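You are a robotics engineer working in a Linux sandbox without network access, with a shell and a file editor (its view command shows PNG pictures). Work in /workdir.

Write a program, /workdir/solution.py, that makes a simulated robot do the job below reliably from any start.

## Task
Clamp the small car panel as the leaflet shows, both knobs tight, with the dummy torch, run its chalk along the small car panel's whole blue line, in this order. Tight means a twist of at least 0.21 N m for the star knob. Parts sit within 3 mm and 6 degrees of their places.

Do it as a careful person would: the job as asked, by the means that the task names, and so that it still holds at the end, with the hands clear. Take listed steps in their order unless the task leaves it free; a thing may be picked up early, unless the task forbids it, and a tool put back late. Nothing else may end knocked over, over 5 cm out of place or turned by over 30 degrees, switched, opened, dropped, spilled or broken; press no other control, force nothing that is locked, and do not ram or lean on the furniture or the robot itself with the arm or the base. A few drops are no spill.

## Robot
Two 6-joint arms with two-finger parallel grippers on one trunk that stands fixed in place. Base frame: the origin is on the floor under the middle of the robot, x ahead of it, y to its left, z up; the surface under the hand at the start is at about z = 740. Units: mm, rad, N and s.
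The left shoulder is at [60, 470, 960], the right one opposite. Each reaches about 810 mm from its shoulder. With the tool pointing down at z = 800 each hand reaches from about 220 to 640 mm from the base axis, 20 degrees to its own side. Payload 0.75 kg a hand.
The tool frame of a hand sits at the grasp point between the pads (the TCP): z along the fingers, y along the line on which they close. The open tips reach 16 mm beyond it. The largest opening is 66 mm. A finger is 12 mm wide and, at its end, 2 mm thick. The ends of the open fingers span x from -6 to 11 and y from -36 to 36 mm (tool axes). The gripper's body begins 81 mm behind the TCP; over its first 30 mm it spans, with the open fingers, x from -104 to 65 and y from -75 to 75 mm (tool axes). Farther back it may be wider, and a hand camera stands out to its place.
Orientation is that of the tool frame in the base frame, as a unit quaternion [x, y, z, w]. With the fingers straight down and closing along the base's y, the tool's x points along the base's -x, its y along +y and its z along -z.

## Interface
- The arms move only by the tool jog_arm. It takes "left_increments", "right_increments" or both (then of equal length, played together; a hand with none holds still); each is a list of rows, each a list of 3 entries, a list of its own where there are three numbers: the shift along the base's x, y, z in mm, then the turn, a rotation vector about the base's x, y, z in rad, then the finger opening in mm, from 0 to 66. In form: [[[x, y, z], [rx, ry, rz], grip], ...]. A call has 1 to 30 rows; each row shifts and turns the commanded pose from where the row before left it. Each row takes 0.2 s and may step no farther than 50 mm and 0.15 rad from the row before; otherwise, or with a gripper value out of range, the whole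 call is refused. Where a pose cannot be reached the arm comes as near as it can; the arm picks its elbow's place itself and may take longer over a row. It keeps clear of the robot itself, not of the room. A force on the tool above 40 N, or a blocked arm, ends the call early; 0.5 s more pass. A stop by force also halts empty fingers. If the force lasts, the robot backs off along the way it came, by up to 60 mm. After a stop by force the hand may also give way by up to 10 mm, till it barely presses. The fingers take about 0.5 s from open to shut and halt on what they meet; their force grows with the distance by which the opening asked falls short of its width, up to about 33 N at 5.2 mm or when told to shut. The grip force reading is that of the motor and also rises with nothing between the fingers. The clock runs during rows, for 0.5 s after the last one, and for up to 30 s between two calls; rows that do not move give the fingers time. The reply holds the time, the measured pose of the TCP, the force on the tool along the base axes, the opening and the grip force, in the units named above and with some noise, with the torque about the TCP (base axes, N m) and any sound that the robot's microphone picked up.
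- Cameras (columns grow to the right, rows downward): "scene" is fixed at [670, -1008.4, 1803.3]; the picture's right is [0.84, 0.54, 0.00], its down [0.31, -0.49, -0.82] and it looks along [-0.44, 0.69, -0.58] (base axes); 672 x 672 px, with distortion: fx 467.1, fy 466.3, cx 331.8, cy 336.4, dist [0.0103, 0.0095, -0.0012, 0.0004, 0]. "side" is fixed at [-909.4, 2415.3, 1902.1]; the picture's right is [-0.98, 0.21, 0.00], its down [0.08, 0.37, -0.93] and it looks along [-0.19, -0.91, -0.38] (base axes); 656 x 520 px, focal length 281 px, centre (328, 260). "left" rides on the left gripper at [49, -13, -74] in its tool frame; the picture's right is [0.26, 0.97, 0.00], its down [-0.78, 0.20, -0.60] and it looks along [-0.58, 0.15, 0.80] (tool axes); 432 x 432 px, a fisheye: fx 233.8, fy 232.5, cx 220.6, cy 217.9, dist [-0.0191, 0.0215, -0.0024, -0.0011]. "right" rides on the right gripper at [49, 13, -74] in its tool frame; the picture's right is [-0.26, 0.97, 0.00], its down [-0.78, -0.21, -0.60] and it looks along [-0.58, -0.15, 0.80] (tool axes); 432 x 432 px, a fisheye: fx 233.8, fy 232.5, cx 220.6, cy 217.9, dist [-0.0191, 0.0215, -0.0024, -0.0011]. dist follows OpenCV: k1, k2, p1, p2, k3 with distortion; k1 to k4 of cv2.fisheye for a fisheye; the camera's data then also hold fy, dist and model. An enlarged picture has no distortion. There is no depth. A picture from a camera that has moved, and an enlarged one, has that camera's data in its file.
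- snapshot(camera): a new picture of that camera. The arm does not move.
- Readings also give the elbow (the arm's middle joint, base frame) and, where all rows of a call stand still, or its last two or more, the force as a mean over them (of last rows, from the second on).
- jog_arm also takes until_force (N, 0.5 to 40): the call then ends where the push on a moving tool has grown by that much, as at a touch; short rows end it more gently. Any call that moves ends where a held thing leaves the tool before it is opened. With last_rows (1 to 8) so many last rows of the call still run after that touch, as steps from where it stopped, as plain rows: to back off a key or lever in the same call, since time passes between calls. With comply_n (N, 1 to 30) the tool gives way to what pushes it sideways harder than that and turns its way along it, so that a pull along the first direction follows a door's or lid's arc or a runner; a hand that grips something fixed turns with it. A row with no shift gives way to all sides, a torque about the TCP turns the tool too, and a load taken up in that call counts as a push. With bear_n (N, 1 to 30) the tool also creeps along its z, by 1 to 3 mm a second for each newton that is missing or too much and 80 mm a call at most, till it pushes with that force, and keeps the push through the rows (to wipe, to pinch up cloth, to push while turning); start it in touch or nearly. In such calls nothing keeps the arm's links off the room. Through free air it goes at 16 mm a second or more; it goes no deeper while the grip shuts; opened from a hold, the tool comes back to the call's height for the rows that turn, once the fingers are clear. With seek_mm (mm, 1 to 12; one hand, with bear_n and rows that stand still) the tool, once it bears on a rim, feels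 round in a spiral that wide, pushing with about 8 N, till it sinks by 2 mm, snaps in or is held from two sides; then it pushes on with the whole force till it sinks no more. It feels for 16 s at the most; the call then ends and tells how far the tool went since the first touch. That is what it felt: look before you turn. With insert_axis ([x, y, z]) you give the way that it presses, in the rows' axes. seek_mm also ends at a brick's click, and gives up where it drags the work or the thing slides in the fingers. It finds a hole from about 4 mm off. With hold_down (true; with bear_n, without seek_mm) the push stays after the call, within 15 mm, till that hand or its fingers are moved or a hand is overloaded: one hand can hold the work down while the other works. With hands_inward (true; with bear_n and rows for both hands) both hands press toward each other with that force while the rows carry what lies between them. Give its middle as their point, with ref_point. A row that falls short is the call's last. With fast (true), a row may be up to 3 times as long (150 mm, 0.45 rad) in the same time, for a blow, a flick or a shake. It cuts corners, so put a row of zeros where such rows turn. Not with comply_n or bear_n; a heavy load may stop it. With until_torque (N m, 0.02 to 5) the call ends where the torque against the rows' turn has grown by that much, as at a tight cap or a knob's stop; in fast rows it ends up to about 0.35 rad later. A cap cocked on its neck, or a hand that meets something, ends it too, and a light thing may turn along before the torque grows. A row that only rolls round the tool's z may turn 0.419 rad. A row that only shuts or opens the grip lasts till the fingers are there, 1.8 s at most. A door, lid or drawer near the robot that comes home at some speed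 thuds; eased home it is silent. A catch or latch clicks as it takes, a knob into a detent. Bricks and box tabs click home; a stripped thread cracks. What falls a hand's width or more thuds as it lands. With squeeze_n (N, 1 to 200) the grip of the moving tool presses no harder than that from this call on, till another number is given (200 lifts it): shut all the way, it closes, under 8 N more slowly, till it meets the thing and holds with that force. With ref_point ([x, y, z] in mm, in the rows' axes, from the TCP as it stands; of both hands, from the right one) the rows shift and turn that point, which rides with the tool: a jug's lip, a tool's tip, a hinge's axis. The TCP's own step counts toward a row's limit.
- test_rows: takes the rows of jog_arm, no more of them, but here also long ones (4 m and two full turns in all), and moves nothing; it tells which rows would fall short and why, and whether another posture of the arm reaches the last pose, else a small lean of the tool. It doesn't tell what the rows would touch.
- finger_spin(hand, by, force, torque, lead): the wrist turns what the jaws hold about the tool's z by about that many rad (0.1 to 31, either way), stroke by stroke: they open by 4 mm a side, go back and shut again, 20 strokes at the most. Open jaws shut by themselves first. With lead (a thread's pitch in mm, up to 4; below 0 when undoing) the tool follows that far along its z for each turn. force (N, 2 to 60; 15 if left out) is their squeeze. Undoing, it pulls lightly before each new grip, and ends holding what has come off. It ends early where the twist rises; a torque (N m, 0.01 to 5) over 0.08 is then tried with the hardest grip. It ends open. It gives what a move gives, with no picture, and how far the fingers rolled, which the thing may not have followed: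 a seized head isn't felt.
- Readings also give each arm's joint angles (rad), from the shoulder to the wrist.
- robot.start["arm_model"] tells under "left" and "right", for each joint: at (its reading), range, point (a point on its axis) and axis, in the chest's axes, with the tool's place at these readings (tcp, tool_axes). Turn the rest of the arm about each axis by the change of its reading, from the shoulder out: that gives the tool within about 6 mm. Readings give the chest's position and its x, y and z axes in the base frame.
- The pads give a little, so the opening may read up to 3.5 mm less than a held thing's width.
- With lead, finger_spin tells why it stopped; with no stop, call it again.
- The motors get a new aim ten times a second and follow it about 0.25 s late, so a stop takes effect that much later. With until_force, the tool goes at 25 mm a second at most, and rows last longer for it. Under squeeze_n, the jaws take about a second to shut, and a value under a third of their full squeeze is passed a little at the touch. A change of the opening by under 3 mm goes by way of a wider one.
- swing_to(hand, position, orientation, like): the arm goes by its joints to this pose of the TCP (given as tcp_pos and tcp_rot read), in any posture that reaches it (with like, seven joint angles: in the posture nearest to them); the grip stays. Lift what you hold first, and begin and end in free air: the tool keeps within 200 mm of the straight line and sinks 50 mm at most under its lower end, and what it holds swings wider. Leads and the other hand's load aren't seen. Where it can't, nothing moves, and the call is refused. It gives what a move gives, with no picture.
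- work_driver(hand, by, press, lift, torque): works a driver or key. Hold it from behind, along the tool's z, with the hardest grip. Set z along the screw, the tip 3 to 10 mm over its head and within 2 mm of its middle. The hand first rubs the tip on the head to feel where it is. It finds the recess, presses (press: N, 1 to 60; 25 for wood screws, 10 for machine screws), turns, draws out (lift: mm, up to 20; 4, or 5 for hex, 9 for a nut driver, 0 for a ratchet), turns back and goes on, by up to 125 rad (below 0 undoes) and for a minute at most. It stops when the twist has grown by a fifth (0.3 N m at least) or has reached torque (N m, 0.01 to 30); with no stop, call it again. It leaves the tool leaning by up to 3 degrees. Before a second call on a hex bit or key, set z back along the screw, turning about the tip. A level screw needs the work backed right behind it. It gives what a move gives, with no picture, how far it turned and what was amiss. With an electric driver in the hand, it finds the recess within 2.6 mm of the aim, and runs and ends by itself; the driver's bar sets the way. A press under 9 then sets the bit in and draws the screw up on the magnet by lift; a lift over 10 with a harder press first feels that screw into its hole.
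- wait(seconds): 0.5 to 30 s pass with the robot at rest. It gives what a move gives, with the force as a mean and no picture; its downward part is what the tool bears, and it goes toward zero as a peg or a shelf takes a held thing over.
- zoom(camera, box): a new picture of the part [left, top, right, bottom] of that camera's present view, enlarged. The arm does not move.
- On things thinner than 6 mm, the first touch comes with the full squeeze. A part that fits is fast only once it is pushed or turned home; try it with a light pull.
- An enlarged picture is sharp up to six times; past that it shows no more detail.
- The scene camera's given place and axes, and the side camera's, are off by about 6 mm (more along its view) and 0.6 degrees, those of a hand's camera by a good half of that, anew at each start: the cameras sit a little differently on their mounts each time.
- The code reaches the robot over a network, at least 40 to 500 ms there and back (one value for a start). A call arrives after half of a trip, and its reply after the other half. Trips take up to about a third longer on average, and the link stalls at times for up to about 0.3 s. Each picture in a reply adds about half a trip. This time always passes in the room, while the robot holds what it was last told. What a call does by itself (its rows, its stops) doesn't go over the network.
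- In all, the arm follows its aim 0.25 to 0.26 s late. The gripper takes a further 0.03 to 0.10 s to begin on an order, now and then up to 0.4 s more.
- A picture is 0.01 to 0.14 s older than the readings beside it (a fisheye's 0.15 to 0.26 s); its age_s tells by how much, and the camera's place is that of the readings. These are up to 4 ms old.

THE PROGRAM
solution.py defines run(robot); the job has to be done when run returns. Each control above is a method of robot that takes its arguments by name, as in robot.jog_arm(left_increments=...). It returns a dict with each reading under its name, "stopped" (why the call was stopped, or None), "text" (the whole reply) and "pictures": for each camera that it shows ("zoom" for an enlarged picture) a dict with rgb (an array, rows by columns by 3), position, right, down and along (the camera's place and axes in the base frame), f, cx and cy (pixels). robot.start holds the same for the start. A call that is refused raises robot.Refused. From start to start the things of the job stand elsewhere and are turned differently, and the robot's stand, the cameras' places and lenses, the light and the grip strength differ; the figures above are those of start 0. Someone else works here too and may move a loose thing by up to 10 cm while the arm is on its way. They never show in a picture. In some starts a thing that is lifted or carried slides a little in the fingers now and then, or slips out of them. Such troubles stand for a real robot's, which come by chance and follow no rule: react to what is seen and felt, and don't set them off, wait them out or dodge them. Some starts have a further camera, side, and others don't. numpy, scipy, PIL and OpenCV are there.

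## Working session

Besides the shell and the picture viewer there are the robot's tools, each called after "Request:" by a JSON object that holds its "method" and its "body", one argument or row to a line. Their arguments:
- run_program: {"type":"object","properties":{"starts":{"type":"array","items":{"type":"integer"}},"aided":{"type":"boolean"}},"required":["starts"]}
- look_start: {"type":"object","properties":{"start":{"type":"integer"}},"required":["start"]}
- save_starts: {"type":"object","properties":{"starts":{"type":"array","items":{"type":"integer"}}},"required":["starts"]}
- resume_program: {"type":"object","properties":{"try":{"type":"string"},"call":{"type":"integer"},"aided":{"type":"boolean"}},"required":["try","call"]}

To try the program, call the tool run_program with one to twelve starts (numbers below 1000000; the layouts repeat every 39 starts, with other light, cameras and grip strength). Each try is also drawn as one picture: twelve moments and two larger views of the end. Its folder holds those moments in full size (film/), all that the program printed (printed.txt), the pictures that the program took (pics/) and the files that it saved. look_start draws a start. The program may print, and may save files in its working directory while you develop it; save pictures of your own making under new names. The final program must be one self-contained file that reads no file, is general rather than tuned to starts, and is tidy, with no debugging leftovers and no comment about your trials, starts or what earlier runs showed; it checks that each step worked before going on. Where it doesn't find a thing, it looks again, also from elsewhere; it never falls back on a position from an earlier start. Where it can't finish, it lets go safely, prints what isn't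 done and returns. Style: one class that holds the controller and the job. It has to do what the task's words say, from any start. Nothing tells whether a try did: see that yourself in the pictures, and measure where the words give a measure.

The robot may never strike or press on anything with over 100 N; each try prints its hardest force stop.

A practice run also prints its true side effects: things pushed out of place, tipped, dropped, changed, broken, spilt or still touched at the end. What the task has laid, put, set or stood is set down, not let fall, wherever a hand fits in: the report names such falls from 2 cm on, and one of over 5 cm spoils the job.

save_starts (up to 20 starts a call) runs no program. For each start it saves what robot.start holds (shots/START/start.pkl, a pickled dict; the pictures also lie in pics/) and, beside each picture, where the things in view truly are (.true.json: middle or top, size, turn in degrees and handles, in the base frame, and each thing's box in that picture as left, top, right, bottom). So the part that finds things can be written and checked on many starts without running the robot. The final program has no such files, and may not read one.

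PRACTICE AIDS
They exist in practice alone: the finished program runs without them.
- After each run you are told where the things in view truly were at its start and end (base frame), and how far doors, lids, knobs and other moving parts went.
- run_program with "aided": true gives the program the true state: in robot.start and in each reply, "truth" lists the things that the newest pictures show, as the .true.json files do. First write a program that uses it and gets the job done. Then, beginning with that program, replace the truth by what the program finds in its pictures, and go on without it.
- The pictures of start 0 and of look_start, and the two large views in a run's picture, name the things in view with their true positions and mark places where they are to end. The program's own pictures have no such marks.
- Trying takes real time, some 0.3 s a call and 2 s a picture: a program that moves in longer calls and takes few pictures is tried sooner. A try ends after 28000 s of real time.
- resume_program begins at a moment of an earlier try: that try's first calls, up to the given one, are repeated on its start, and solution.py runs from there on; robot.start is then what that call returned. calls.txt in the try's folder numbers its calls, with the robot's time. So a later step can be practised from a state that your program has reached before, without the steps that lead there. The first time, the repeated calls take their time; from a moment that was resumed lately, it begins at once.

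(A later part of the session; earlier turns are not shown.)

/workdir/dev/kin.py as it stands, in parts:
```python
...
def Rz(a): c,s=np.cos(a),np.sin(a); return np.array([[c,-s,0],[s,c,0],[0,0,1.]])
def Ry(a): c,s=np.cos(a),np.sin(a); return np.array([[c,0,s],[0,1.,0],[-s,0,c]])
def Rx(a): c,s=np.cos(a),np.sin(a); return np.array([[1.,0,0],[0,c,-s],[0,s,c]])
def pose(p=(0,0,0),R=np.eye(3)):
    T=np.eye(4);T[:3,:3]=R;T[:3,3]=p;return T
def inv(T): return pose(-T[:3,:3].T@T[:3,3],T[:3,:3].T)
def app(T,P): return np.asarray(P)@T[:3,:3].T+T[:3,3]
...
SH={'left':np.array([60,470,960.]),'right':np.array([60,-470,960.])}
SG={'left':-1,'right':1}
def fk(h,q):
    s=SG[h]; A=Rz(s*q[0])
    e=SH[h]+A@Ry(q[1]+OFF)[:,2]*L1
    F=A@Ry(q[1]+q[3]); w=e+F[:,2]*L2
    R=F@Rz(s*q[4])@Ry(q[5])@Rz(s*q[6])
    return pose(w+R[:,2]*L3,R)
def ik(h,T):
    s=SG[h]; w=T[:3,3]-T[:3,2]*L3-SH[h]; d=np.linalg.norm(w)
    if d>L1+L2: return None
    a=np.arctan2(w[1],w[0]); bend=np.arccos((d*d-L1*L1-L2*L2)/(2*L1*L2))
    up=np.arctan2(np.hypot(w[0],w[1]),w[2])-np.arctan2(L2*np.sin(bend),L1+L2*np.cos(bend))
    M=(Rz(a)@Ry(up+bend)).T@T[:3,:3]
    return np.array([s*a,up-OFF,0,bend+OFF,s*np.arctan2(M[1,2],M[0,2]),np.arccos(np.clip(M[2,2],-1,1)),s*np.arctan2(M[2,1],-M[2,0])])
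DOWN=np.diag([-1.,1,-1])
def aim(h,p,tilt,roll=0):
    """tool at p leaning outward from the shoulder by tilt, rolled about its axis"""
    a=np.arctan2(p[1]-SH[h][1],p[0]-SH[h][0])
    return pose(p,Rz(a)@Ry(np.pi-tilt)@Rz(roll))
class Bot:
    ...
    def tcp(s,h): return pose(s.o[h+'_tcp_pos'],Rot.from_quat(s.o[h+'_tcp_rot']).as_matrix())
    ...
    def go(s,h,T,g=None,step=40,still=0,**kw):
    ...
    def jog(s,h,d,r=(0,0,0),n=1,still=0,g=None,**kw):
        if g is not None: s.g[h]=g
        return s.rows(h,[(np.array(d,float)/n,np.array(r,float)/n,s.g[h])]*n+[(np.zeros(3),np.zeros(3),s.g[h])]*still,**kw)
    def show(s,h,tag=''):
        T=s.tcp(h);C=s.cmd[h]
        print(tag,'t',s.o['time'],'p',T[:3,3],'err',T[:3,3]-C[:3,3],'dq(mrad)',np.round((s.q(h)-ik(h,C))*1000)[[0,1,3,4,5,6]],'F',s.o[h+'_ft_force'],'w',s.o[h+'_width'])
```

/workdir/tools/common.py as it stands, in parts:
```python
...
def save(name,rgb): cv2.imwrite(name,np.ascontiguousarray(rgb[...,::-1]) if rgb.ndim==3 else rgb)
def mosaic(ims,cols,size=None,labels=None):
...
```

```bash
cd /workdir; cat >> dev/kin.py <<'EOF'
import pickle
def campose(p): 
    R=np.column_stack([p['right'],p['down'],p['along']]); u,_,v=np.linalg.svd(R); return pose(p['position'],u@v)
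def project(p,P):
    P=np.asarray(P,float)
    if p.get('model')=='fisheye':
        r=np.hypot(P[...,0],P[...,1])+1e-9; t=np.arctan2(r,P[...,2]); k=p['dist']; t2=t*t
        s=t*(1+t2*(k[0]+t2*(k[1]+t2*(k[2]+t2*k[3]))))/r
    else: s=1/np.maximum(P[...,2],1e-3)
    return np.stack([p['cx']+p['f']*s*P[...,0],p['cy']+p.get('fy',p['f'])*s*P[...,1]],-1)
class Cam(Bot):
    def __init__(s,robot):
        super().__init__(robot); s.log=[]
        s.lens={h:robot.start['pictures'][h] for h in SH}
        s.mount={h:inv(fk(h,robot.start['arm_model'][h]['at']))@campose(s.lens[h]) for h in SH}
    def rec(s,h,p,tag,o):
        p=dict(p); p.update(hand=h,tag=tag,tcp=s.tcp(h),q=s.q(h),cmd=s.cmd[h],width=s.o[h+'_width'],truth=o.get('truth')); s.log.append(p); return p
    def snap(s,h,tag=''):
        o=s.r.snapshot(camera=h); return s.rec(h,o['pictures'][h],tag,o)
    def zoom(s,h,box,tag=''):
        o=s.r.zoom(camera=h,box=[int(v) for v in box]); return s.rec(h,o['pictures']['zoom'],tag,o)
    def zoom_at(s,h,P,half,tag=''):
        u=project(s.lens[h],app(inv(s.tcp(h)@s.mount[h]),P)); u=np.clip(u,half,432-half)
        return s.zoom(h,[u[0]-half,u[1]-half,u[0]+half,u[1]+half],tag)
    def dump(s): pickle.dump(s.log,open('log.pkl','wb'))
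    def view(s,h,P,dist,tilt,roll,ray=(0,-0.45,0.9),side=0):
        ray=np.array(ray)/np.linalg.norm(ray); c=app(s.mount[h],ray*dist); p=np.array(P,float)
        for i in range(5):
            T=aim(h,p,tilt,0); R=T[:3,:3]@Rx(side)@Rz(roll); p=P-R@c
        return pose(p,R)
EOF
cat > solution.py <<'EOF'
import sys; sys.path.insert(0,'/workdir/dev')
from kin import *
def ok(h,T):
    q=ik(h,T); return q is not None and q[3]>0.45 and q[1]<1.2 and abs(q[6])<3 and T[2,3]>(835 if h=='left' else 835) and T[0,3]<620
def run(robot):
    b=Cam(robot); rng=np.random.default_rng(0)
    J=[t for t in robot.start['truth'] if t['name']=='trim jig'][0]['centre']
    b.go('right',aim('right',np.array([350,-400,1050.]),0))
    for h in ('left','right'):
        n=0
        while n<36:
            roll=-2.8+5.6*n/35+rng.uniform(-.5,.5)
            T=b.view(h,np.array([J[0],J[1],756.])+rng.uniform(-60,60,3)*[1,1,0],rng.uniform(200,380),rng.uniform(-0.1,0.8),roll,side=rng.uniform(-.4,.4))
            if not ok(h,T) or (h=='right' and T[2,3]<900 and T[1,3]<-150): continue
            b.go(h,T,still=1); b.show(h); b.snap(h,'jig'); n+=1
        b.go(h,aim(h,np.array([350,-400*SG[h],1050.]),0))
    b.dump()
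EOF
```

```text
(no output)
```

Request:
{"method": "run_program", "body": {
  "starts": [0,10,6],
  "aided": true
}}

```text
start 0: the program ran to its end; ended at 202 s after 149 calls; force stops 0; side effects: none; picture: runs/005_start0/film.png
truly, at the start (base frame, mm): trim jig middle [505.0, -5.0, 777.0], turned -94.0 degrees; jig rail middle [409.0, 393.0, 756.0], turned -90.0 degrees; locating pin middle [411.0, 263.0, 763.0], turned 70.0 degrees; jig rail middle [408.0, 318.0, 756.0], turned -90.0 degrees; locating pin middle [335.0, 198.0, 763.0], turned -71.0 degrees; small car panel middle [556.0, 322.0, 771.0], turned -90.0 degrees; jig strap middle [396.0, -266.0, 751.0], turned 17.0 degrees; jig strap middle [315.0, 37.0, 746.0], turned 146.0 degrees; thrust collar middle [313.0, -321.0, 744.0], turned 66.0 degrees; thrust collar middle [511.0, -417.0, 744.0], turned -10.0 degrees; star knob middle [519.0, -294.0, 756.0], turned -26.0 degrees; star knob middle [582.0, -387.0, 752.0], turned 77.0 degrees; dummy torch middle [581.0, -318.0, 810.0], turned -90.0 degrees; blue clamp tray middle [497.0, -277.0, 772.0], turned -90.0 degrees; blue panel tray middle [456.0, 322.0, 749.0], turned -90.0 degrees
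truly, at the end (base frame, mm): trim jig middle [505.0, -5.0, 777.0], turned -94.0 degrees; jig rail middle [409.0, 393.0, 756.0], turned -90.0 degrees; locating pin middle [411.0, 263.0, 763.0], turned 70.0 degrees; jig rail middle [408.0, 318.0, 756.0], turned -90.0 degrees; locating pin middle [335.0, 198.0, 763.0], turned -71.0 degrees; small car panel middle [556.0, 322.0, 771.0], turned -90.0 degrees; jig strap middle [396.0, -266.0, 751.0], turned 17.0 degrees; jig strap middle [315.0, 37.0, 746.0], turned 146.0 degrees; thrust collar middle [313.0, -321.0, 744.0], turned 66.0 degrees; thrust collar middle [511.0, -417.0, 744.0], turned -10.0 degrees; star knob middle [519.0, -294.0, 756.0], turned -26.0 degrees; star knob middle [582.0, -387.0, 752.0], turned 77.0 degrees; dummy torch middle [581.0, -318.0, 810.0], turned -90.0 degrees; blue panel tray middle [456.0, 322.0, 749.0], turned -90.0 degrees; blue clamp tray middle [497.0, -277.0, 772.0], turned -90.0 degrees; black hose middle [408.0, -645.0, 744.0]
.1 p [ 383.5   -8.5 1008.8] err [-2.4  -3.8  -6.91] dq(mrad) [ -8.  -6.  24.  25.  -0. -16.] F [-4.7, -7.2, -1.9] w 66.1
 t 153.1 p [522.4 -65.9 874.2] err [ 0.44 -2.74 -1.06] dq(mrad) [ -8.   1.   7.  21.   5. -28.] F [0.2, 0.7, 1.5] w 66.1
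 t 155.0 p [446.7 -97.4 922. ] err [ -0.02  -2.25 -11.31] dq(mrad) [-12.  23.  -3.  33.  14. -34.] F [4.5, 3.6, -0.8] w 66.1
 t 157.5 p [ 454.6 -146.4  961.6] err [ -4.15  -2.79 -15.89] dq(mrad) [ -3.  15.  28.  10.  -5. -18.] F [-0.4, -0.1, -2.8] w 66.1
 t 160.6 p [ 425.3 -109.5  883.7] err [ -0.09  -3.89 -10.23] dq(mrad) [ -7.  14.  14. -36. -16.  26.] F [3.7, 4.1, -2.5] w 66.1
 t 162.3 p [ 487.8 -121.2  893.5] err [-5.25 -5.46 -5.87] dq(mrad) [ -4. -11.  36.  17. -17. -19.] F [-3.5, -3.6, 0.5] w 66.1
 t 164.1 p [417.7 -58.3 879.7] err [ -0.94  -4.12 -13.11] dq(mrad) [ -5.  18.  14.   9. -12. -21.] F [4.2, 3.8, -1.8] w 66.1
 t 166.0 p [477.4 -61.4 986.4] err [-0.86 -2.25 -6.44] dq(mrad) [ -3.  -9.  36.   1. -21.   2.] F [-6.3, -5.5, -1.8] w 66.1
 t 168.6 p [ 397.3 -140.4  890.3] err [-0.84 -3.05 -7.64] dq(mrad) [ -4.  12.  10.  98.  -8. -97.] F [4.7, 3.3, -1.5] w 66.1
 t 171.9 p [416.7 -64.  990.7] err [-1.13 -4.64 -4.57] dq(mrad) [  1.  -8.  29. -14.  -6.  -1.] F [-5.6, -7.6, -2.5] w 66.1
 t 175.1 p [ 421.2 -136.   889.6] err [-4.64  0.1  -7.35] dq(mrad) [ 13.   8.   9. -95. -13. 106.] F [3.9, 3.8, -1.4] w 66.1
 t 177.2 p [421.8 -86.9 914.5] err [-1.96 -5.66 -5.17] dq(mrad) [ -1.  -3.  21. -31.  -4.  27.] F [-2.8, -4.7, 0.3] w 66.1
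 t 179.3 p [ 405.4 -167.1  947.9] err [-1.08  1.1  -6.59] dq(mrad) [ 12.  10.   4. -21. -16.  23.] F [3.8, 1.8, -0.6] w 66.1
 t 182.1 p [357.7   4.3 965.6] err [-1.36 -4.61 -4.17] dq(mrad) [  5.   2.  13. -15.  12.   5.] F [-3.0, -5.7, -0.5] w 66.1
 t 184.8 p [ 420.5 -113.8  983.6] err [ 0.97 -0.44 -9.86] dq(mrad) [  9.  22. -10. -47.   7.  48.] F [4.7, 3.9, 0.3] w 66.1
 t 187.5 p [ 420.8 -131.2  842.9] err [-1.69  0.23  1.83] dq(mrad) [ 10. -10.   8.  14. -16.  -8.] F [0.7, 0.5, 1.8] w 66.1
 t 191.2 p [485.1 -10.3 879.7] err [-2.28 -6.52 -7.43] dq(mrad) [  3.   4.  11. -20.  22.   8.] F [-4.0, -6.3, -0.2] w 66.1
 t 193.7 p [ 369.9 -119.7  897.7] err [-1.46 -0.89 -8.84] dq(mrad) [  10.   20.  -16. -123.   30.  123.] F [2.5, 4.5, -2.1] w 66.1
 t 195.6 p [ 465.9 -136.6  989.2] err [-3.   -4.46 -4.64] dq(mrad) [  6.   5.  -9. -41.  35.  28.] F [-5.2, -4.0, -0.5] w 66.1
 t 197.9 p [ 391.5 -113.3  955.6] err [ 2.69 -1.81 -7.66] dq(mrad) [  6.  20. -15. -79.   5.  85.] F [3.6, 3.5, 0.2] w 66.1

start 10: the program ran to its end; ended at 201 s after 152 calls; force stops 0; side effects: none; picture: runs/005_start10/film.png
truly, at the start (base frame, mm): trim jig middle [440.0, 45.0, 777.0], turned -88.0 degrees; jig rail middle [439.0, 446.0, 756.0], turned -93.0 degrees; locating pin middle [316.0, 376.0, 758.0], turned 28.0 degrees; jig rail middle [435.0, 372.0, 756.0], turned -93.0 degrees; locating pin middle [496.0, 499.0, 763.0], turned 92.0 degrees; small car panel middle [583.0, 368.0, 771.0], turned -93.0 degrees; jig strap middle [377.0, -407.0, 746.0], turned -60.0 degrees; jig strap middle [601.0, -364.0, 746.0], turned 80.0 degrees; thrust collar middle [487.0, -369.0, 744.0], turned 147.0 degrees; thrust collar middle [293.0, -115.0, 744.0], turned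 3.0 degrees; star knob middle [645.0, -220.0, 751.0], turned -46.0 degrees; star knob middle [623.0, -96.0, 751.0], turned -36.0 degrees; dummy torch middle [554.0, -275.0, 810.0], turned -90.0 degrees; blue clamp tray middle [470.0, -235.0, 772.0], turned -90.0 degrees; black plug middle [543.0, -545.0, 749.0], turned -90.0 degrees; black hose middle [408.0, -595.0, 744.0]
truly, at the end (base frame, mm): trim jig middle [440.0, 45.0, 777.0], turned -88.0 degrees; jig rail middle [439.0, 446.0, 756.0], turned -93.0 degrees; locating pin middle [316.0, 376.0, 758.0], turned 28.0 degrees; jig rail middle [435.0, 372.0, 756.0], turned -93.0 degrees; small car panel middle [583.0, 368.0, 771.0], turned -93.0 degrees; jig strap middle [377.0, -407.0, 746.0], turned -60.0 degrees; jig strap middle [601.0, -364.0, 746.0], turned 80.0 degrees; thrust collar middle [487.0, -369.0, 744.0], turned 147.0 degrees; thrust collar middle [293.0, -115.0, 744.0], turned 3.0 degrees; star knob middle [645.0, -220.0, 751.0], turned -46.0 degrees; star knob middle [623.0, -96.0, 751.0], turned -36.0 degrees; dummy torch middle [554.0, -275.0, 810.0], turned -90.0 degrees; blue panel tray middle [483.0, 374.0, 749.0], turned -93.0 degrees; blue clamp tray middle [470.0, -235.0, 772.0], turned -90.0 degrees; black hose middle [408.0, -595.0, 744.0]; black plug middle [543.0, -545.0, 749.0], turned -90.0 degrees
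3.6, -5.3, 0.4] w 66.2
 t 155.9 p [ 440.2  -20.4 1001.8] err [ 1.29 -2.5  -7.15] dq(mrad) [-13.   3.  15.  23.  -5. -14.] F [-6.3, -7.9, -2.3] w 66.2
 t 157.4 p [354.6  24.2 988.4] err [-0.38  0.56 -2.44] dq(mrad) [ -6.  -1.   7.  20.  -7. -13.] F [-0.6, -0.6, 0.9] w 66.2
 t 160.1 p [ 417.5 -156.7  942.8] err [-1.94  0.95 -4.74] dq(mrad) [-1. 11.  2. 18.  8. -6.] F [5.1, 3.3, 0.6] w 66.2
 t 162.0 p [378.2 -43.  924.8] err [-3.71 -4.26 -2.83] dq(mrad) [ -0. -10.  21.   1.  -3.  -7.] F [-3.7, -4.7, -0.9] w 66.2
 t 163.5 p [396.8  -0.8 923.9] err [-1.   -5.77 -4.23] dq(mrad) [ -6.  -9.  28.   6. -10.  -3.] F [-3.7, -6.0, -1.2] w 66.2
 t 164.9 p [370.8   4.2 974.8] err [-0.57 -3.91 -4.29] dq(mrad) [ -3.  -9.  30.  -2. -11.  -8.] F [-3.9, -5.7, -1.3] w 66.2
 t 167.6 p [346.6 -90.5 952.6] err [-2.63 -1.82 -4.17] dq(mrad) [  5.   0.   7. -27.  -1.  23.] F [3.9, 3.8, -1.4] w 66.2
 t 169.8 p [ 296.7 -142.   949.8] err [ 2.2  -2.47 -0.75] dq(mrad) [-11.  -1.   2.  25.  -0. -32.] F [2.6, 3.8, 0.0] w 66.2
 t 172.5 p [ 371.8   27.2 1015.1] err [ 2.18 -3.66 -6.22] dq(mrad) [ -0.  -5.  29. -14. -10.  -1.] F [-3.6, -9.6, -3.4] w 66.2
 t 176.0 p [334.3 -73.9 892.1] err [ 1.85 -3.2  -5.54] dq(mrad) [  1.  11.  -3.  25.  18. -30.] F [1.6, 4.2, -0.9] w 66.2
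 t 178.9 p [397.6 -82.8 933.7] err [-4.44 -1.8  -3.24] dq(mrad) [ 14.  -5.  10. -37.   2.  41.] F [-4.7, -4.0, -0.3] w 66.2
 t 180.2 p [ 442.9 -100.2  935.5] err [-0.67 -0.92 -9.34] dq(mrad) [  8.  18. -12. -45.  12.  47.] F [5.6, 3.7, -0.7] w 66.2
 t 181.9 p [455.8  -9.4 943.6] err [-1.01 -1.67 -5.29] dq(mrad) [  6.   8.  -3. -18.  11.   7.] F [-7.1, -7.0, -2.1] w 66.2
 t 183.4 p [401.6 -48.6 893.4] err [ -0.19  -1.71 -11.31] dq(mrad) [  6.  25. -11. -27.  21.  21.] F [3.8, 4.8, -1.5] w 66.2
 t 184.9 p [348.1  31.  920.9] err [-3.48 -4.03 -5.67] dq(mrad) [ 10.   4.   9. -27.  19.  23.] F [-3.3, -5.3, -0.2] w 66.2
 t 187.0 p [385.7 -66.8 980.6] err [  1.64  -0.7  -10.45] dq(mrad) [  5.  25. -17. -34.  16.  20.] F [4.2, 4.5, 0.9] w 66.2
 t 189.4 p [ 322.1   55.7 1012.8] err [-0.46 -1.76 -5.67] dq(mrad) [  5.  20. -22. -17.  31.  -5.] F [-3.3, -9.2, -3.0] w 66.2
 t 192.3 p [453.5 -25.7 864.9] err [ 0.29 -0.9  -1.56] dq(mrad) [  6.  10. -24. -47.  26.  46.] F [1.2, 1.0, 1.7] w 66.2
 t 194.0 p [392.4 -54.2 922.6] err [  1.93  -2.62 -10.11] dq(mrad) [  1.  28. -23. -29.  32.  20.] F [4.5, 4.7, 0.0] w 66.2
 t 196.0 p [415.  -90.8 976.4] err [-2.99 -2.59 -3.61] dq(mrad) [  7.  14. -21. -26.  42.  17.] F [-4.6, -5.0, -1.8] w 66.2

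start 6: the program ran to its end; ended at 188 s after 151 calls; force stops 0; side effects: none; picture: runs/005_start6/film.png
truly, at the start (base frame, mm): trim jig middle [455.0, 95.0, 777.0], turned -90.0 degrees; jig rail middle [382.0, 470.0, 756.0], turned 38.0 degrees; locating pin middle [289.0, -22.0, 758.0], turned -71.0 degrees; jig rail middle [305.0, 167.0, 751.0], turned 175.0 degrees; locating pin middle [457.0, 363.0, 763.0], turned -179.0 degrees; small car panel middle [516.0, 452.0, 771.0], turned -86.0 degrees; jig strap middle [389.0, -368.0, 746.0], turned 36.0 degrees; jig strap middle [319.0, -201.0, 751.0], turned -159.0 degrees; thrust collar middle [258.0, 19.0, 744.0], turned -134.0 degrees; star knob middle [438.0, -239.0, 756.0], turned -145.0 degrees; star knob middle [300.0, -315.0, 751.0], turned 46.0 degrees; dummy torch middle [511.0, -215.0, 810.0], turned -90.0 degrees; blue clamp tray middle [427.0, -176.0, 772.0], turned -90.0 degrees; black plug middle [493.0, -495.0, 749.0], turned -90.0 degrees; black hose middle [358.0, -545.0, 744.0]; black plug middle [493.0, -595.0, 749.0], turned -90.0 degrees
truly, at the end (base frame, mm): trim jig middle [455.0, 95.0, 777.0], turned -90.0 degrees; jig rail middle [382.0, 470.0, 756.0], turned 38.0 degrees; locating pin middle [289.0, -22.0, 758.0], turned -71.0 degrees; jig rail middle [305.0, 167.0, 751.0], turned 175.0 degrees; locating pin middle [457.0, 363.0, 763.0], turned -179.0 degrees; small car panel middle [516.0, 452.0, 771.0], turned -86.0 degrees; jig strap middle [389.0, -368.0, 746.0], turned 36.0 degrees; jig strap middle [319.0, -201.0, 751.0], turned -159.0 degrees; thrust collar middle [258.0, 19.0, 744.0], turned -134.0 degrees; thrust collar middle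 [598.0, -74.0, 744.0], turned -89.0 degrees; star knob middle [438.0, -239.0, 756.0], turned -145.0 degrees; star knob middle [300.0, -315.0, 751.0], turned 46.0 degrees; dummy torch middle [511.0, -215.0, 810.0], turned -90.0 degrees; blue panel tray middle [417.0, 445.0, 749.0], turned -86.0 degrees; black hose middle [358.0, -545.0, 744.0]; black plug middle [493.0, -495.0, 749.0], turned -90.0 degrees
2. -34.] F [2.6, 5.9, 0.6] w 65.6
 t 148.8 p [393.4  39.2 892.7] err [-3.33 -2.31 -7.7 ] dq(mrad) [ -2.  -0.  24.  15. -14. -23.] F [-2.7, -5.8, 0.8] w 65.6
 t 150.7 p [ 442.1 -110.4  937.7] err [ -1.     0.27 -10.  ] dq(mrad) [-2. 21.  1. 13.  7. -7.] F [5.3, 3.6, -0.3] w 65.6
 t 152.6 p [397.1   9.1 922.2] err [-2.2  -2.45 -6.27] dq(mrad) [ -3.  -2.  21.   8. -11.  -8.] F [-4.3, -4.9, 0.0] w 65.6
 t 154.1 p [415.8  49.  922.3] err [ 1.25 -6.16 -6.6 ] dq(mrad) [-11.  -7.  32.  12. -15.  -6.] F [-4.9, -6.7, -0.4] w 65.6
 t 156.3 p [366.6 -41.7 945.1] err [-2.12  1.48 -9.54] dq(mrad) [ 7. 17.  2. -4. -5.  2.] F [2.3, 2.9, 0.0] w 65.6
 t 158.7 p [317.4 -95.9 945.1] err [ 2.05 -0.72 -5.39] dq(mrad) [-12.  11.   1.  54. -11. -58.] F [1.5, 4.3, -1.8] w 65.6
 t 161.0 p [351.6 -29.3 895.1] err [ 0.92 -5.61 -3.37] dq(mrad) [ -4.  -2.  16. -20.   5.  15.] F [-1.3, -4.2, 1.3] w 65.6
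 t 163.6 p [419.7 -33.3 931.5] err [-1.98 -2.16 -5.66] dq(mrad) [  7.  -2.  16. -21. -10.  19.] F [-4.9, -4.5, -0.3] w 65.6
 t 164.9 p [462.7 -53.3 929.2] err [ -0.25  -1.27 -14.82] dq(mrad) [  3.  23.   1. -17.  -1.  17.] F [5.0, 4.6, -0.7] w 65.6
 t 166.6 p [420.6  -1.  901.3] err [-1.35 -5.43 -5.97] dq(mrad) [-2. -4. 21. -7. -3. -0.] F [-3.6, -4.9, 0.4] w 65.6
 t 168.1 p [368.1  81.8 921.2] err [-1.72 -3.46 -6.72] dq(mrad) [  5.  -2.  25. -18.  -6.   7.] F [-3.9, -7.0, -0.6] w 65.6
 t 170.3 p [400.1 -18.2 975. ] err [  2.     0.66 -14.64] dq(mrad) [  5.  29.  -9. -23.   1.  12.] F [5.4, 4.3, -0.4] w 65.6
 t 172.0 p [474.8  22.  857.5] err [-4.98 -2.27 -8.4 ] dq(mrad) [ 10.  -3.  23. -26.  -6.  17.] F [-6.5, -4.9, 1.2] w 65.6
 t 173.7 p [412.4  -4.9 918.5] err [  2.56  -1.71 -14.5 ] dq(mrad) [ -0.  28.  -9. -23.   4.  19.] F [5.5, 6.1, -0.2] w 65.6
 t 175.7 p [431.6 -39.  974.2] err [-1.   -1.52 -6.18] dq(mrad) [ 10.  20. -25. -32.  31.  19.] F [-6.4, -4.9, -1.1] w 65.6
 t 177.4 p [448.3 -35.9 880.4] err [ -0.52  -3.12 -14.21] dq(mrad) [  4.  26.  -9. -33.  22.  39.] F [4.3, 5.6, -0.7] w 65.6
 t 178.9 p [376.9  31.8 884.8] err [ 0.54 -1.   -2.71] dq(mrad) [  7.   9. -19. -54.  31.  46.] F [1.2, 1.9, 0.8] w 65.6
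 t 180.4 p [364.3 -52.7 887.5] err [-1.12 -0.57 -9.53] dq(mrad) [  10.   21.  -14. -200.   29.  200.] F [2.6, 3.5, -1.5] w 65.6
 t 182.3 p [389.2 -52.  892.8] err [-3.94 -1.08 -3.52] dq(mrad) [  10.    2.  -17. -222.   46.  215.] F [-3.2, -3.5, 0.4] w 65.6
 t 184.2 p [389.7   0.8 914.8] err [ 1.04 -5.19 -5.1 ] dq(mrad) [  2.  10. -13. -45.  44.  43.] F [-2.8, -5.5, -0.3] w 65.6
```

```bash
cd /workdir; ls -la runs/*/log.pkl; ls -la --time-style=full-iso runs/*/solution.py runs/*/printed.txt
```

```text
-rw-r--r-- 1 agent agent 40542648 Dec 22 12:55 runs/005_start0/log.pkl
-rw-r--r-- 1 agent agent 40538435 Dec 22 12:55 runs/005_start10/log.pkl
-rw-r--r-- 1 agent agent 40540981 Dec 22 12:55 runs/005_start6/log.pkl
-rw-r--r-- 1 agent agent  2167 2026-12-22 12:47:10.748399818 +0000 runs/002_start0/printed.txt
-rw-r--r-- 1 agent agent   445 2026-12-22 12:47:05.784834023 +0000 runs/002_start0/solution.py
-rw-r--r-- 1 agent agent 12736 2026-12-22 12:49:11.180394673 +0000 runs/003_start0/printed.txt
-rw-r--r-- 1 agent agent  1668 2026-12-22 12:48:43.287767164 +0000 runs/003_start0/solution.py
-rw-r--r-- 1 agent agent  8709 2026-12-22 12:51:21.438904962 +0000 runs/004_start0/printed.txt
-rw-r--r-- 1 agent agent   656 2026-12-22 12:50:44.553279347 +0000 runs/004_start0/solution.py
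-rw-r--r-- 1 agent agent  8908 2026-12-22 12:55:12.408379241 +0000 runs/005_start0/printed.txt
-rw-r--r-- 1 agent agent   898 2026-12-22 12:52:37.004466696 +0000 runs/005_start0/solution.py
-rw-r--r-- 1 agent agent  8840 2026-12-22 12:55:13.310751195 +0000 runs/005_start10/printed.txt
-rw-r--r-- 1 agent agent   898 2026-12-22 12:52:37.848393507 +0000 runs/005_start10/solution.py
-rw-r--r-- 1 agent agent  8813 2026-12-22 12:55:05.733930444 +0000 runs/005_start6/printed.txt
-rw-r--r-- 1 agent agent   898 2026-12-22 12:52:39.276674102 +0000 runs/005_start6/solution.py
```

```bash
cd /workdir; df -h /workdir | tail -1; cat > solution.py <<'EOF'
import sys; sys.path.insert(0,'/workdir/dev')
from kin import *
def run(robot):
    sys.stdout=open('log.txt','w')
    b=Cam(robot)
    def look(h,P,dist,tilt,roll,tag,halves,side=0,ray=(0,-0.55,0.85),zmin=830):
        P=np.array(P,float)
        while True:
            T=b.view(h,P,dist,tilt,roll,side=side,ray=ray)
            if T[2,3]>=zmin: break
            dist+=5
        if ik(h,T) is None: print('skip',tag); return
        b.go(h,T,still=1); b.show(h,tag); b.snap(h,tag)
        for hv in halves:
            if np.isscalar(hv): b.zoom_at(h,P,hv,tag)
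            else: b.zoom_at(h,P+hv[0],hv[1],tag)
    h='left'
    b.go('right',aim('right',np.array([350,-400,1050.]),0))
    look(h,(755,-100,860),330,0.6,0.7,'leaf',[((0,y,0),48) for y in (-140,0,140)]+[((50,y,75),48) for y in (-140,0,140)]+[((-60,y,-80),45) for y in (-110,110)],ray=(0,-.3,.9))
    look(h,(560,95,790),130,0.3,0,'stud',[60])
    look(h,(560,95,790),130,0.5,2.5,'stud',[60],zmin=850)
    look(h,(445,105,760),110,0.2,0,'dowel',[50],zmin=800)
    for g in (66,40,20,0):
        b.jog(h,(0,0,0),g=g,n=3); b.snap(h,'fing'); b.zoom(h,[110,90,330,310],'fing')
    b.jog(h,(0,0,60),g=66,n=3)
    look(h,(335,198,763),110,0.5,0,'pin',[50],zmin=810)
    look(h,(335,198,763),110,0.0,0,'pin',[50],zmin=810)
    look(h,(408,318,767),150,0.0,0,'rail',[((-60,0,0),55),((0,0,0),55),((65,0,0),55)])
    look(h,(408,318,767),150,0.0,1.9,'rail',[((-60,0,0),55),((0,0,0),55),((65,0,0),55)],side=-0.4)
    look(h,(556,322,770),200,0.0,0,'panel',[((0,-80,0),70),((0,0,0),70),((0,80,0),70)],zmin=850)
    look(h,(556,322,770),200,0.65,0,'panel',[((0,-80,0),70),((0,0,0),70),((0,80,0),70)],zmin=850)
    look(h,(556,322,770),200,0.0,1.9,'panel',[80],side=-0.5,zmin=850)
    look(h,(556,322,770),200,0.0,1.9,'panel',[80],side=0.5,zmin=850)
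    b.go(h,aim(h,np.array([350,300,1050.]),0))
    h='right'
    look(h,(396,-266,757),130,0,0,'strap',[80])
    look(h,(396,-266,757),130,0.6,0,'strap',[80])
    look(h,(313,-321,748),110,0,0,'collar',[45],zmin=800)
    look(h,(511,-417,748),110,0.6,0,'collar',[45],zmin=800)
    look(h,(519,-294,760),110,0.2,0,'knob',[50],zmin=830)
    look(h,(519,-294,760),130,0.8,0,'knob',[50],zmin=810)
    look(h,(581,-318,830),200,0.8,0,'torch',[90],zmin=880)
    look(h,(581,-318,875),140,0.1,0,'torch',[50],zmin=930)
    b.dump()
    b.go(h,pose((400,-300,900),DOWN))
    robot.zoom(camera='scene',box=[330,350,480,500])
    b.go(h,pose((400,-300,900),Rz(1.57)@DOWN))
    robot.zoom(camera='scene',box=[330,350,480,500])
    sys.stdout.flush()
EOF
```

```text
/dev/vda        252G  1.7G   80G   3% /
```

Request:
{"method": "run_program", "body": {
  "starts": [0],
  "aided": true
}}

```text
start 0: the program ran to its end; ended at 90 s after 84 calls; force stops 0; side effects: none; picture: runs/006_start0/film.png
truly, at the start (base frame, mm): trim jig middle [505.0, -5.0, 777.0], turned -94.0 degrees; jig rail middle [409.0, 393.0, 756.0], turned -90.0 degrees; locating pin middle [411.0, 263.0, 763.0], turned 70.0 degrees; jig rail middle [408.0, 318.0, 756.0], turned -90.0 degrees; locating pin middle [335.0, 198.0, 763.0], turned -71.0 degrees; small car panel middle [556.0, 322.0, 771.0], turned -90.0 degrees; jig strap middle [396.0, -266.0, 751.0], turned 17.0 degrees; jig strap middle [315.0, 37.0, 746.0], turned 146.0 degrees; thrust collar middle [313.0, -321.0, 744.0], turned 66.0 degrees; thrust collar middle [511.0, -417.0, 744.0], turned -10.0 degrees; star knob middle [519.0, -294.0, 756.0], turned -26.0 degrees; star knob middle [582.0, -387.0, 752.0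], turned 77.0 degrees; dummy torch middle [581.0, -318.0, 810.0], turned -90.0 degrees; blue clamp tray middle [497.0, -277.0, 772.0], turned -90.0 degrees; blue panel tray middle [456.0, 322.0, 749.0], turned -90.0 degrees
truly, at the end (base frame, mm): trim jig middle [505.0, -5.0, 777.0], turned -94.0 degrees; jig rail middle [409.0, 393.0, 756.0], turned -90.0 degrees; locating pin middle [411.0, 263.0, 763.0], turned 70.0 degrees; jig rail middle [408.0, 318.0, 756.0], turned -90.0 degrees; locating pin middle [335.0, 198.0, 763.0], turned -71.0 degrees; small car panel middle [556.0, 322.0, 771.0], turned -90.0 degrees; jig strap middle [396.0, -266.0, 751.0], turned 17.0 degrees; jig strap middle [315.0, 37.0, 746.0], turned 146.0 degrees; thrust collar middle [313.0, -321.0, 744.0], turned 66.0 degrees; thrust collar middle [511.0, -417.0, 744.0], turned -10.0 degrees; star knob middle [519.0, -294.0, 756.0], turned -26.0 degrees; star knob middle [582.0, -387.0, 752.0], turned 77.0 degrees; dummy torch middle [582.0, -317.0, 810.0], turned -95.0 degrees; blue clamp tray middle [497.0, -277.0, 772.0], turned -90.0 degrees; blue panel tray middle [456.0, 322.0, 749.0], turned -90.0 degrees; black plug middle [543.0, -595.0, 749.0], turned -90.0 degrees
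```

```bash
cd /workdir; cut -c1-60 runs/006_start0/log.txt; python3 - <<'EOF'
import sys; sys.path.insert(0,'tools')
from common import *
L=pickle.load(open('runs/006_start0/log.pkl','rb'))
print([(i,p['tag']) for i,p in enumerate(L)])
I=[i for i,p in enumerate(L) if p['tag']=='leaf']
save('tmp/a.png',mosaic([L[i]['rgb'][::-1,::-1] for i in I],3,labels=I))
EOF
```

```text
skip leaf
stud t 4.5 p [582.6  93.5 852.5] err [-1.52  2.93 -2.82] dq(
stud t 9.5 p [489.7 117.3 843.2] err [ -2.03   6.02 -10.19] 
dowel t 14.5 p [474.1  97.  803.7] err [-3.21  6.69  0.22] d
pin t 26.3 p [353.4 196.1 813.9] err [-3.22  3.42 -0.62] dq(
pin t 28.5 p [368.7 182.9 817.8] err [-3.33  5.    3.93] dq(
rail t 30.6 p [443.6 316.8 840. ] err [-4.53  4.02 -2.82] dq
rail t 35.5 p [363.9 265.3 831.6] err [-2.35  3.51  1.03] dq
panel t 40.9 p [588.6 322.4 896.3] err [-4.51  0.97  0.6 ] d
panel t 43.7 p [511.  343.4 888.5] err [-1.78 -0.42 -3.3 ] d
panel t 49.2 p [507.9 245.5 863.6] err [-3.68  4.97  1.03] d
panel t 52.4 p [555.3 351.5 897.5] err [-4.58  1.86 -0.56] d
strap t 58.6 p [ 426.8 -262.5  831.2] err [-7.49 -5.8  -1.79
strap t 64.2 p [ 394.  -279.   831.2] err [-2.7  -0.68 -2.04
collar t 68.6 p [ 345.6 -315.8  807.2] err [-7.21 -3.49  3.1
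collar t 71.5 p [ 518.6 -426.3  802.2] err [-6.43  1.03  1.5
knob t 73.9 p [ 539.7 -298.1  830.1] err [-6.22 -2.   -2.25]
knob t 79.0 p [ 507.4 -309.1  823.2] err [-3.22 -0.18 -3.94]
torch t 81.6 p [ 513.1 -345.4  930.2] err [ -6.66  -0.37 -12
torch t 84.0 p [ 611.2 -320.4  939.4] err [-3.32  0.   -5.13
[(0, 'stud'), (1, 'stud'), (2, 'stud'), (3, 'stud'), (4, 'dowel'), (5, 'dowel'), (6, 'fing'), (7, 'fing'), (8, 'fing'), (9, 'fing'), (10, 'fing'), (11, 'fing'), (12, 'fing'), (13, 'fing'), (14, 'pin'), (15, 'pin'), (16, 'pin'), (17, 'pin'), (18, 'rail'), (19, 'rail'), (20, 'rail'), (21, 'rail'), (22, 'rail'), (23, 'rail'), (24, 'rail'), (25, 'rail'), (26, 'panel'), (27, 'panel'), (28, 'panel'), (29, 'panel'), (30, 'panel'), (31, 'panel'), (32, 'panel'), (33, 'panel'), (34, 'panel'), (35, 'panel'), (36, 'panel'), (37, 'panel'), (38, 'strap'), (39, 'strap'), (40, 'strap'), (41, 'strap'), (42, 'collar'), (43, 'collar'), (44, 'collar'), (45, 'collar'), (46, 'knob'), (47, 'knob'), (48, 'knob'), (49, 'knob'), (50, 'torch'), (51, 'torch'), (52, 'torch'), (53, 'torch')]Traceback (most recent call last):
  File "<stdin>", line 6, in <module>
  File "/workdir/tools/common.py", line 15, in mosaic
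    h=max(i.shape[0] for i in ims); w=max(i.shape[1] for i in ims)
ValueError: max() iterable argument is empty
```

View /workdir/tmp/a.png

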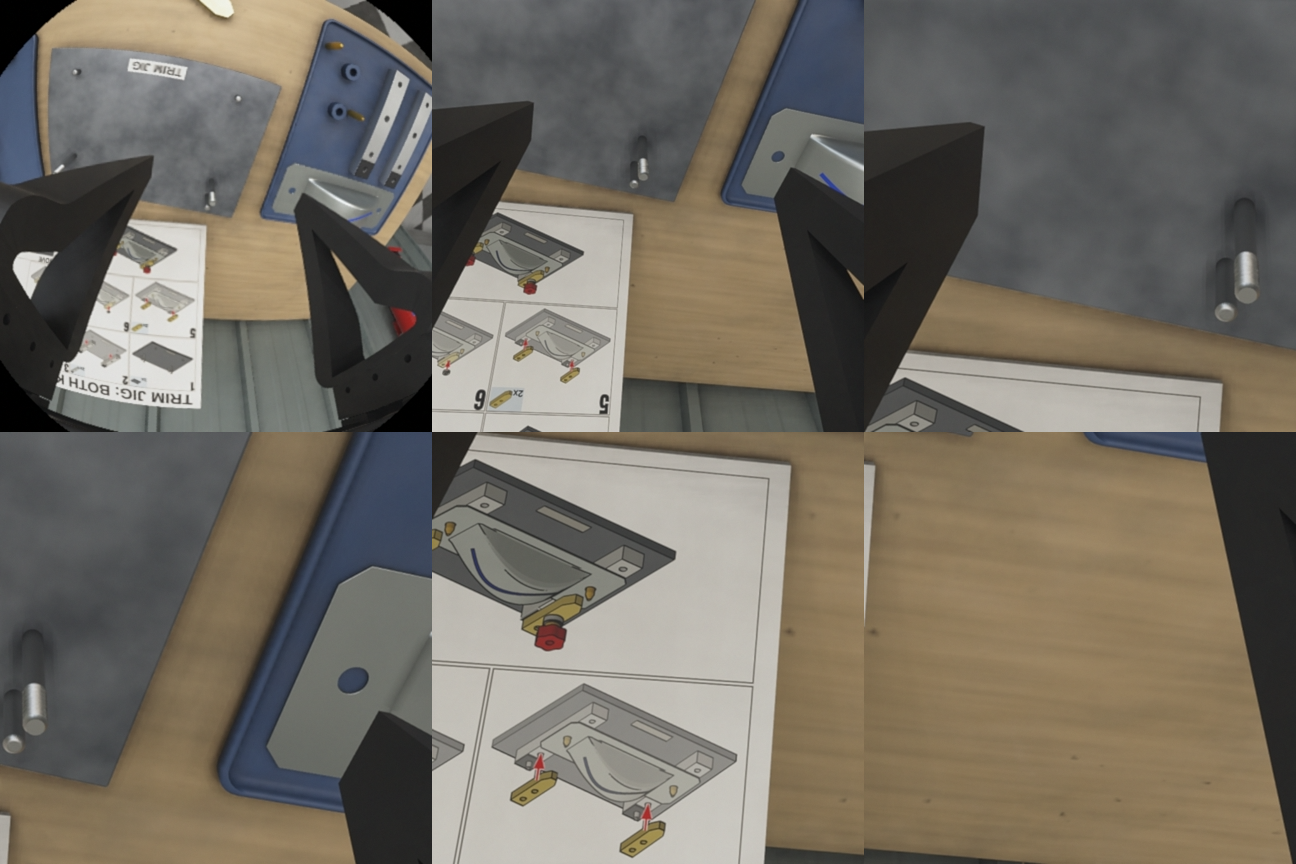

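```bash
cd /workdir; python3 - <<'EOF'
import sys; sys.path.insert(0,'tools')
from common import *
L=pickle.load(open('runs/006_start0/log.pkl','rb'))
I=[1,3,5,15,17,19,20,21,25,39,41,43,45,47,49,51]
save('tmp/a.png',mosaic([L[i]['rgb'] for i in I],4,labels=I))
I=[7,10,11,13,26,27,28,29,31,32,35,37]
ims=[L[i]['rgb'] for i in I]+[cv2.resize(cv2.imread(f)[...,::-1],(432,432)) for f in sorted(glob.glob('runs/006_start0/pics/*.png'))[-2:]]
save('tmp/b.png',mosaic(ims,4,labels=I+[0,0]))
EOF
cat > solution.py <<'EOF'
import sys; sys.path.insert(0,'/workdir/dev')
from kin import *
def run(robot):
    b=Cam(robot); h='right'
    b.go('left',aim('left',np.array([350,400,1050.]),0))
    b.go(h,pose((520,-130,1000),Ry(-0.45)@DOWN))
    b.snap(h,'leaf')
    for x,z in ((50,75),(0,0),(-55,-75)):
      for y in (150,50,-50,-150):
        P=np.array([745+x,-100+y,873+z])
        b.go(h,pose((480,min(-100+y*.7,-20),1000+z*.6),Ry(-0.6)@DOWN),still=1)
        b.zoom_at(h,P,42,'leaf')
    b.dump()
EOF
```

```text
(no output)
```

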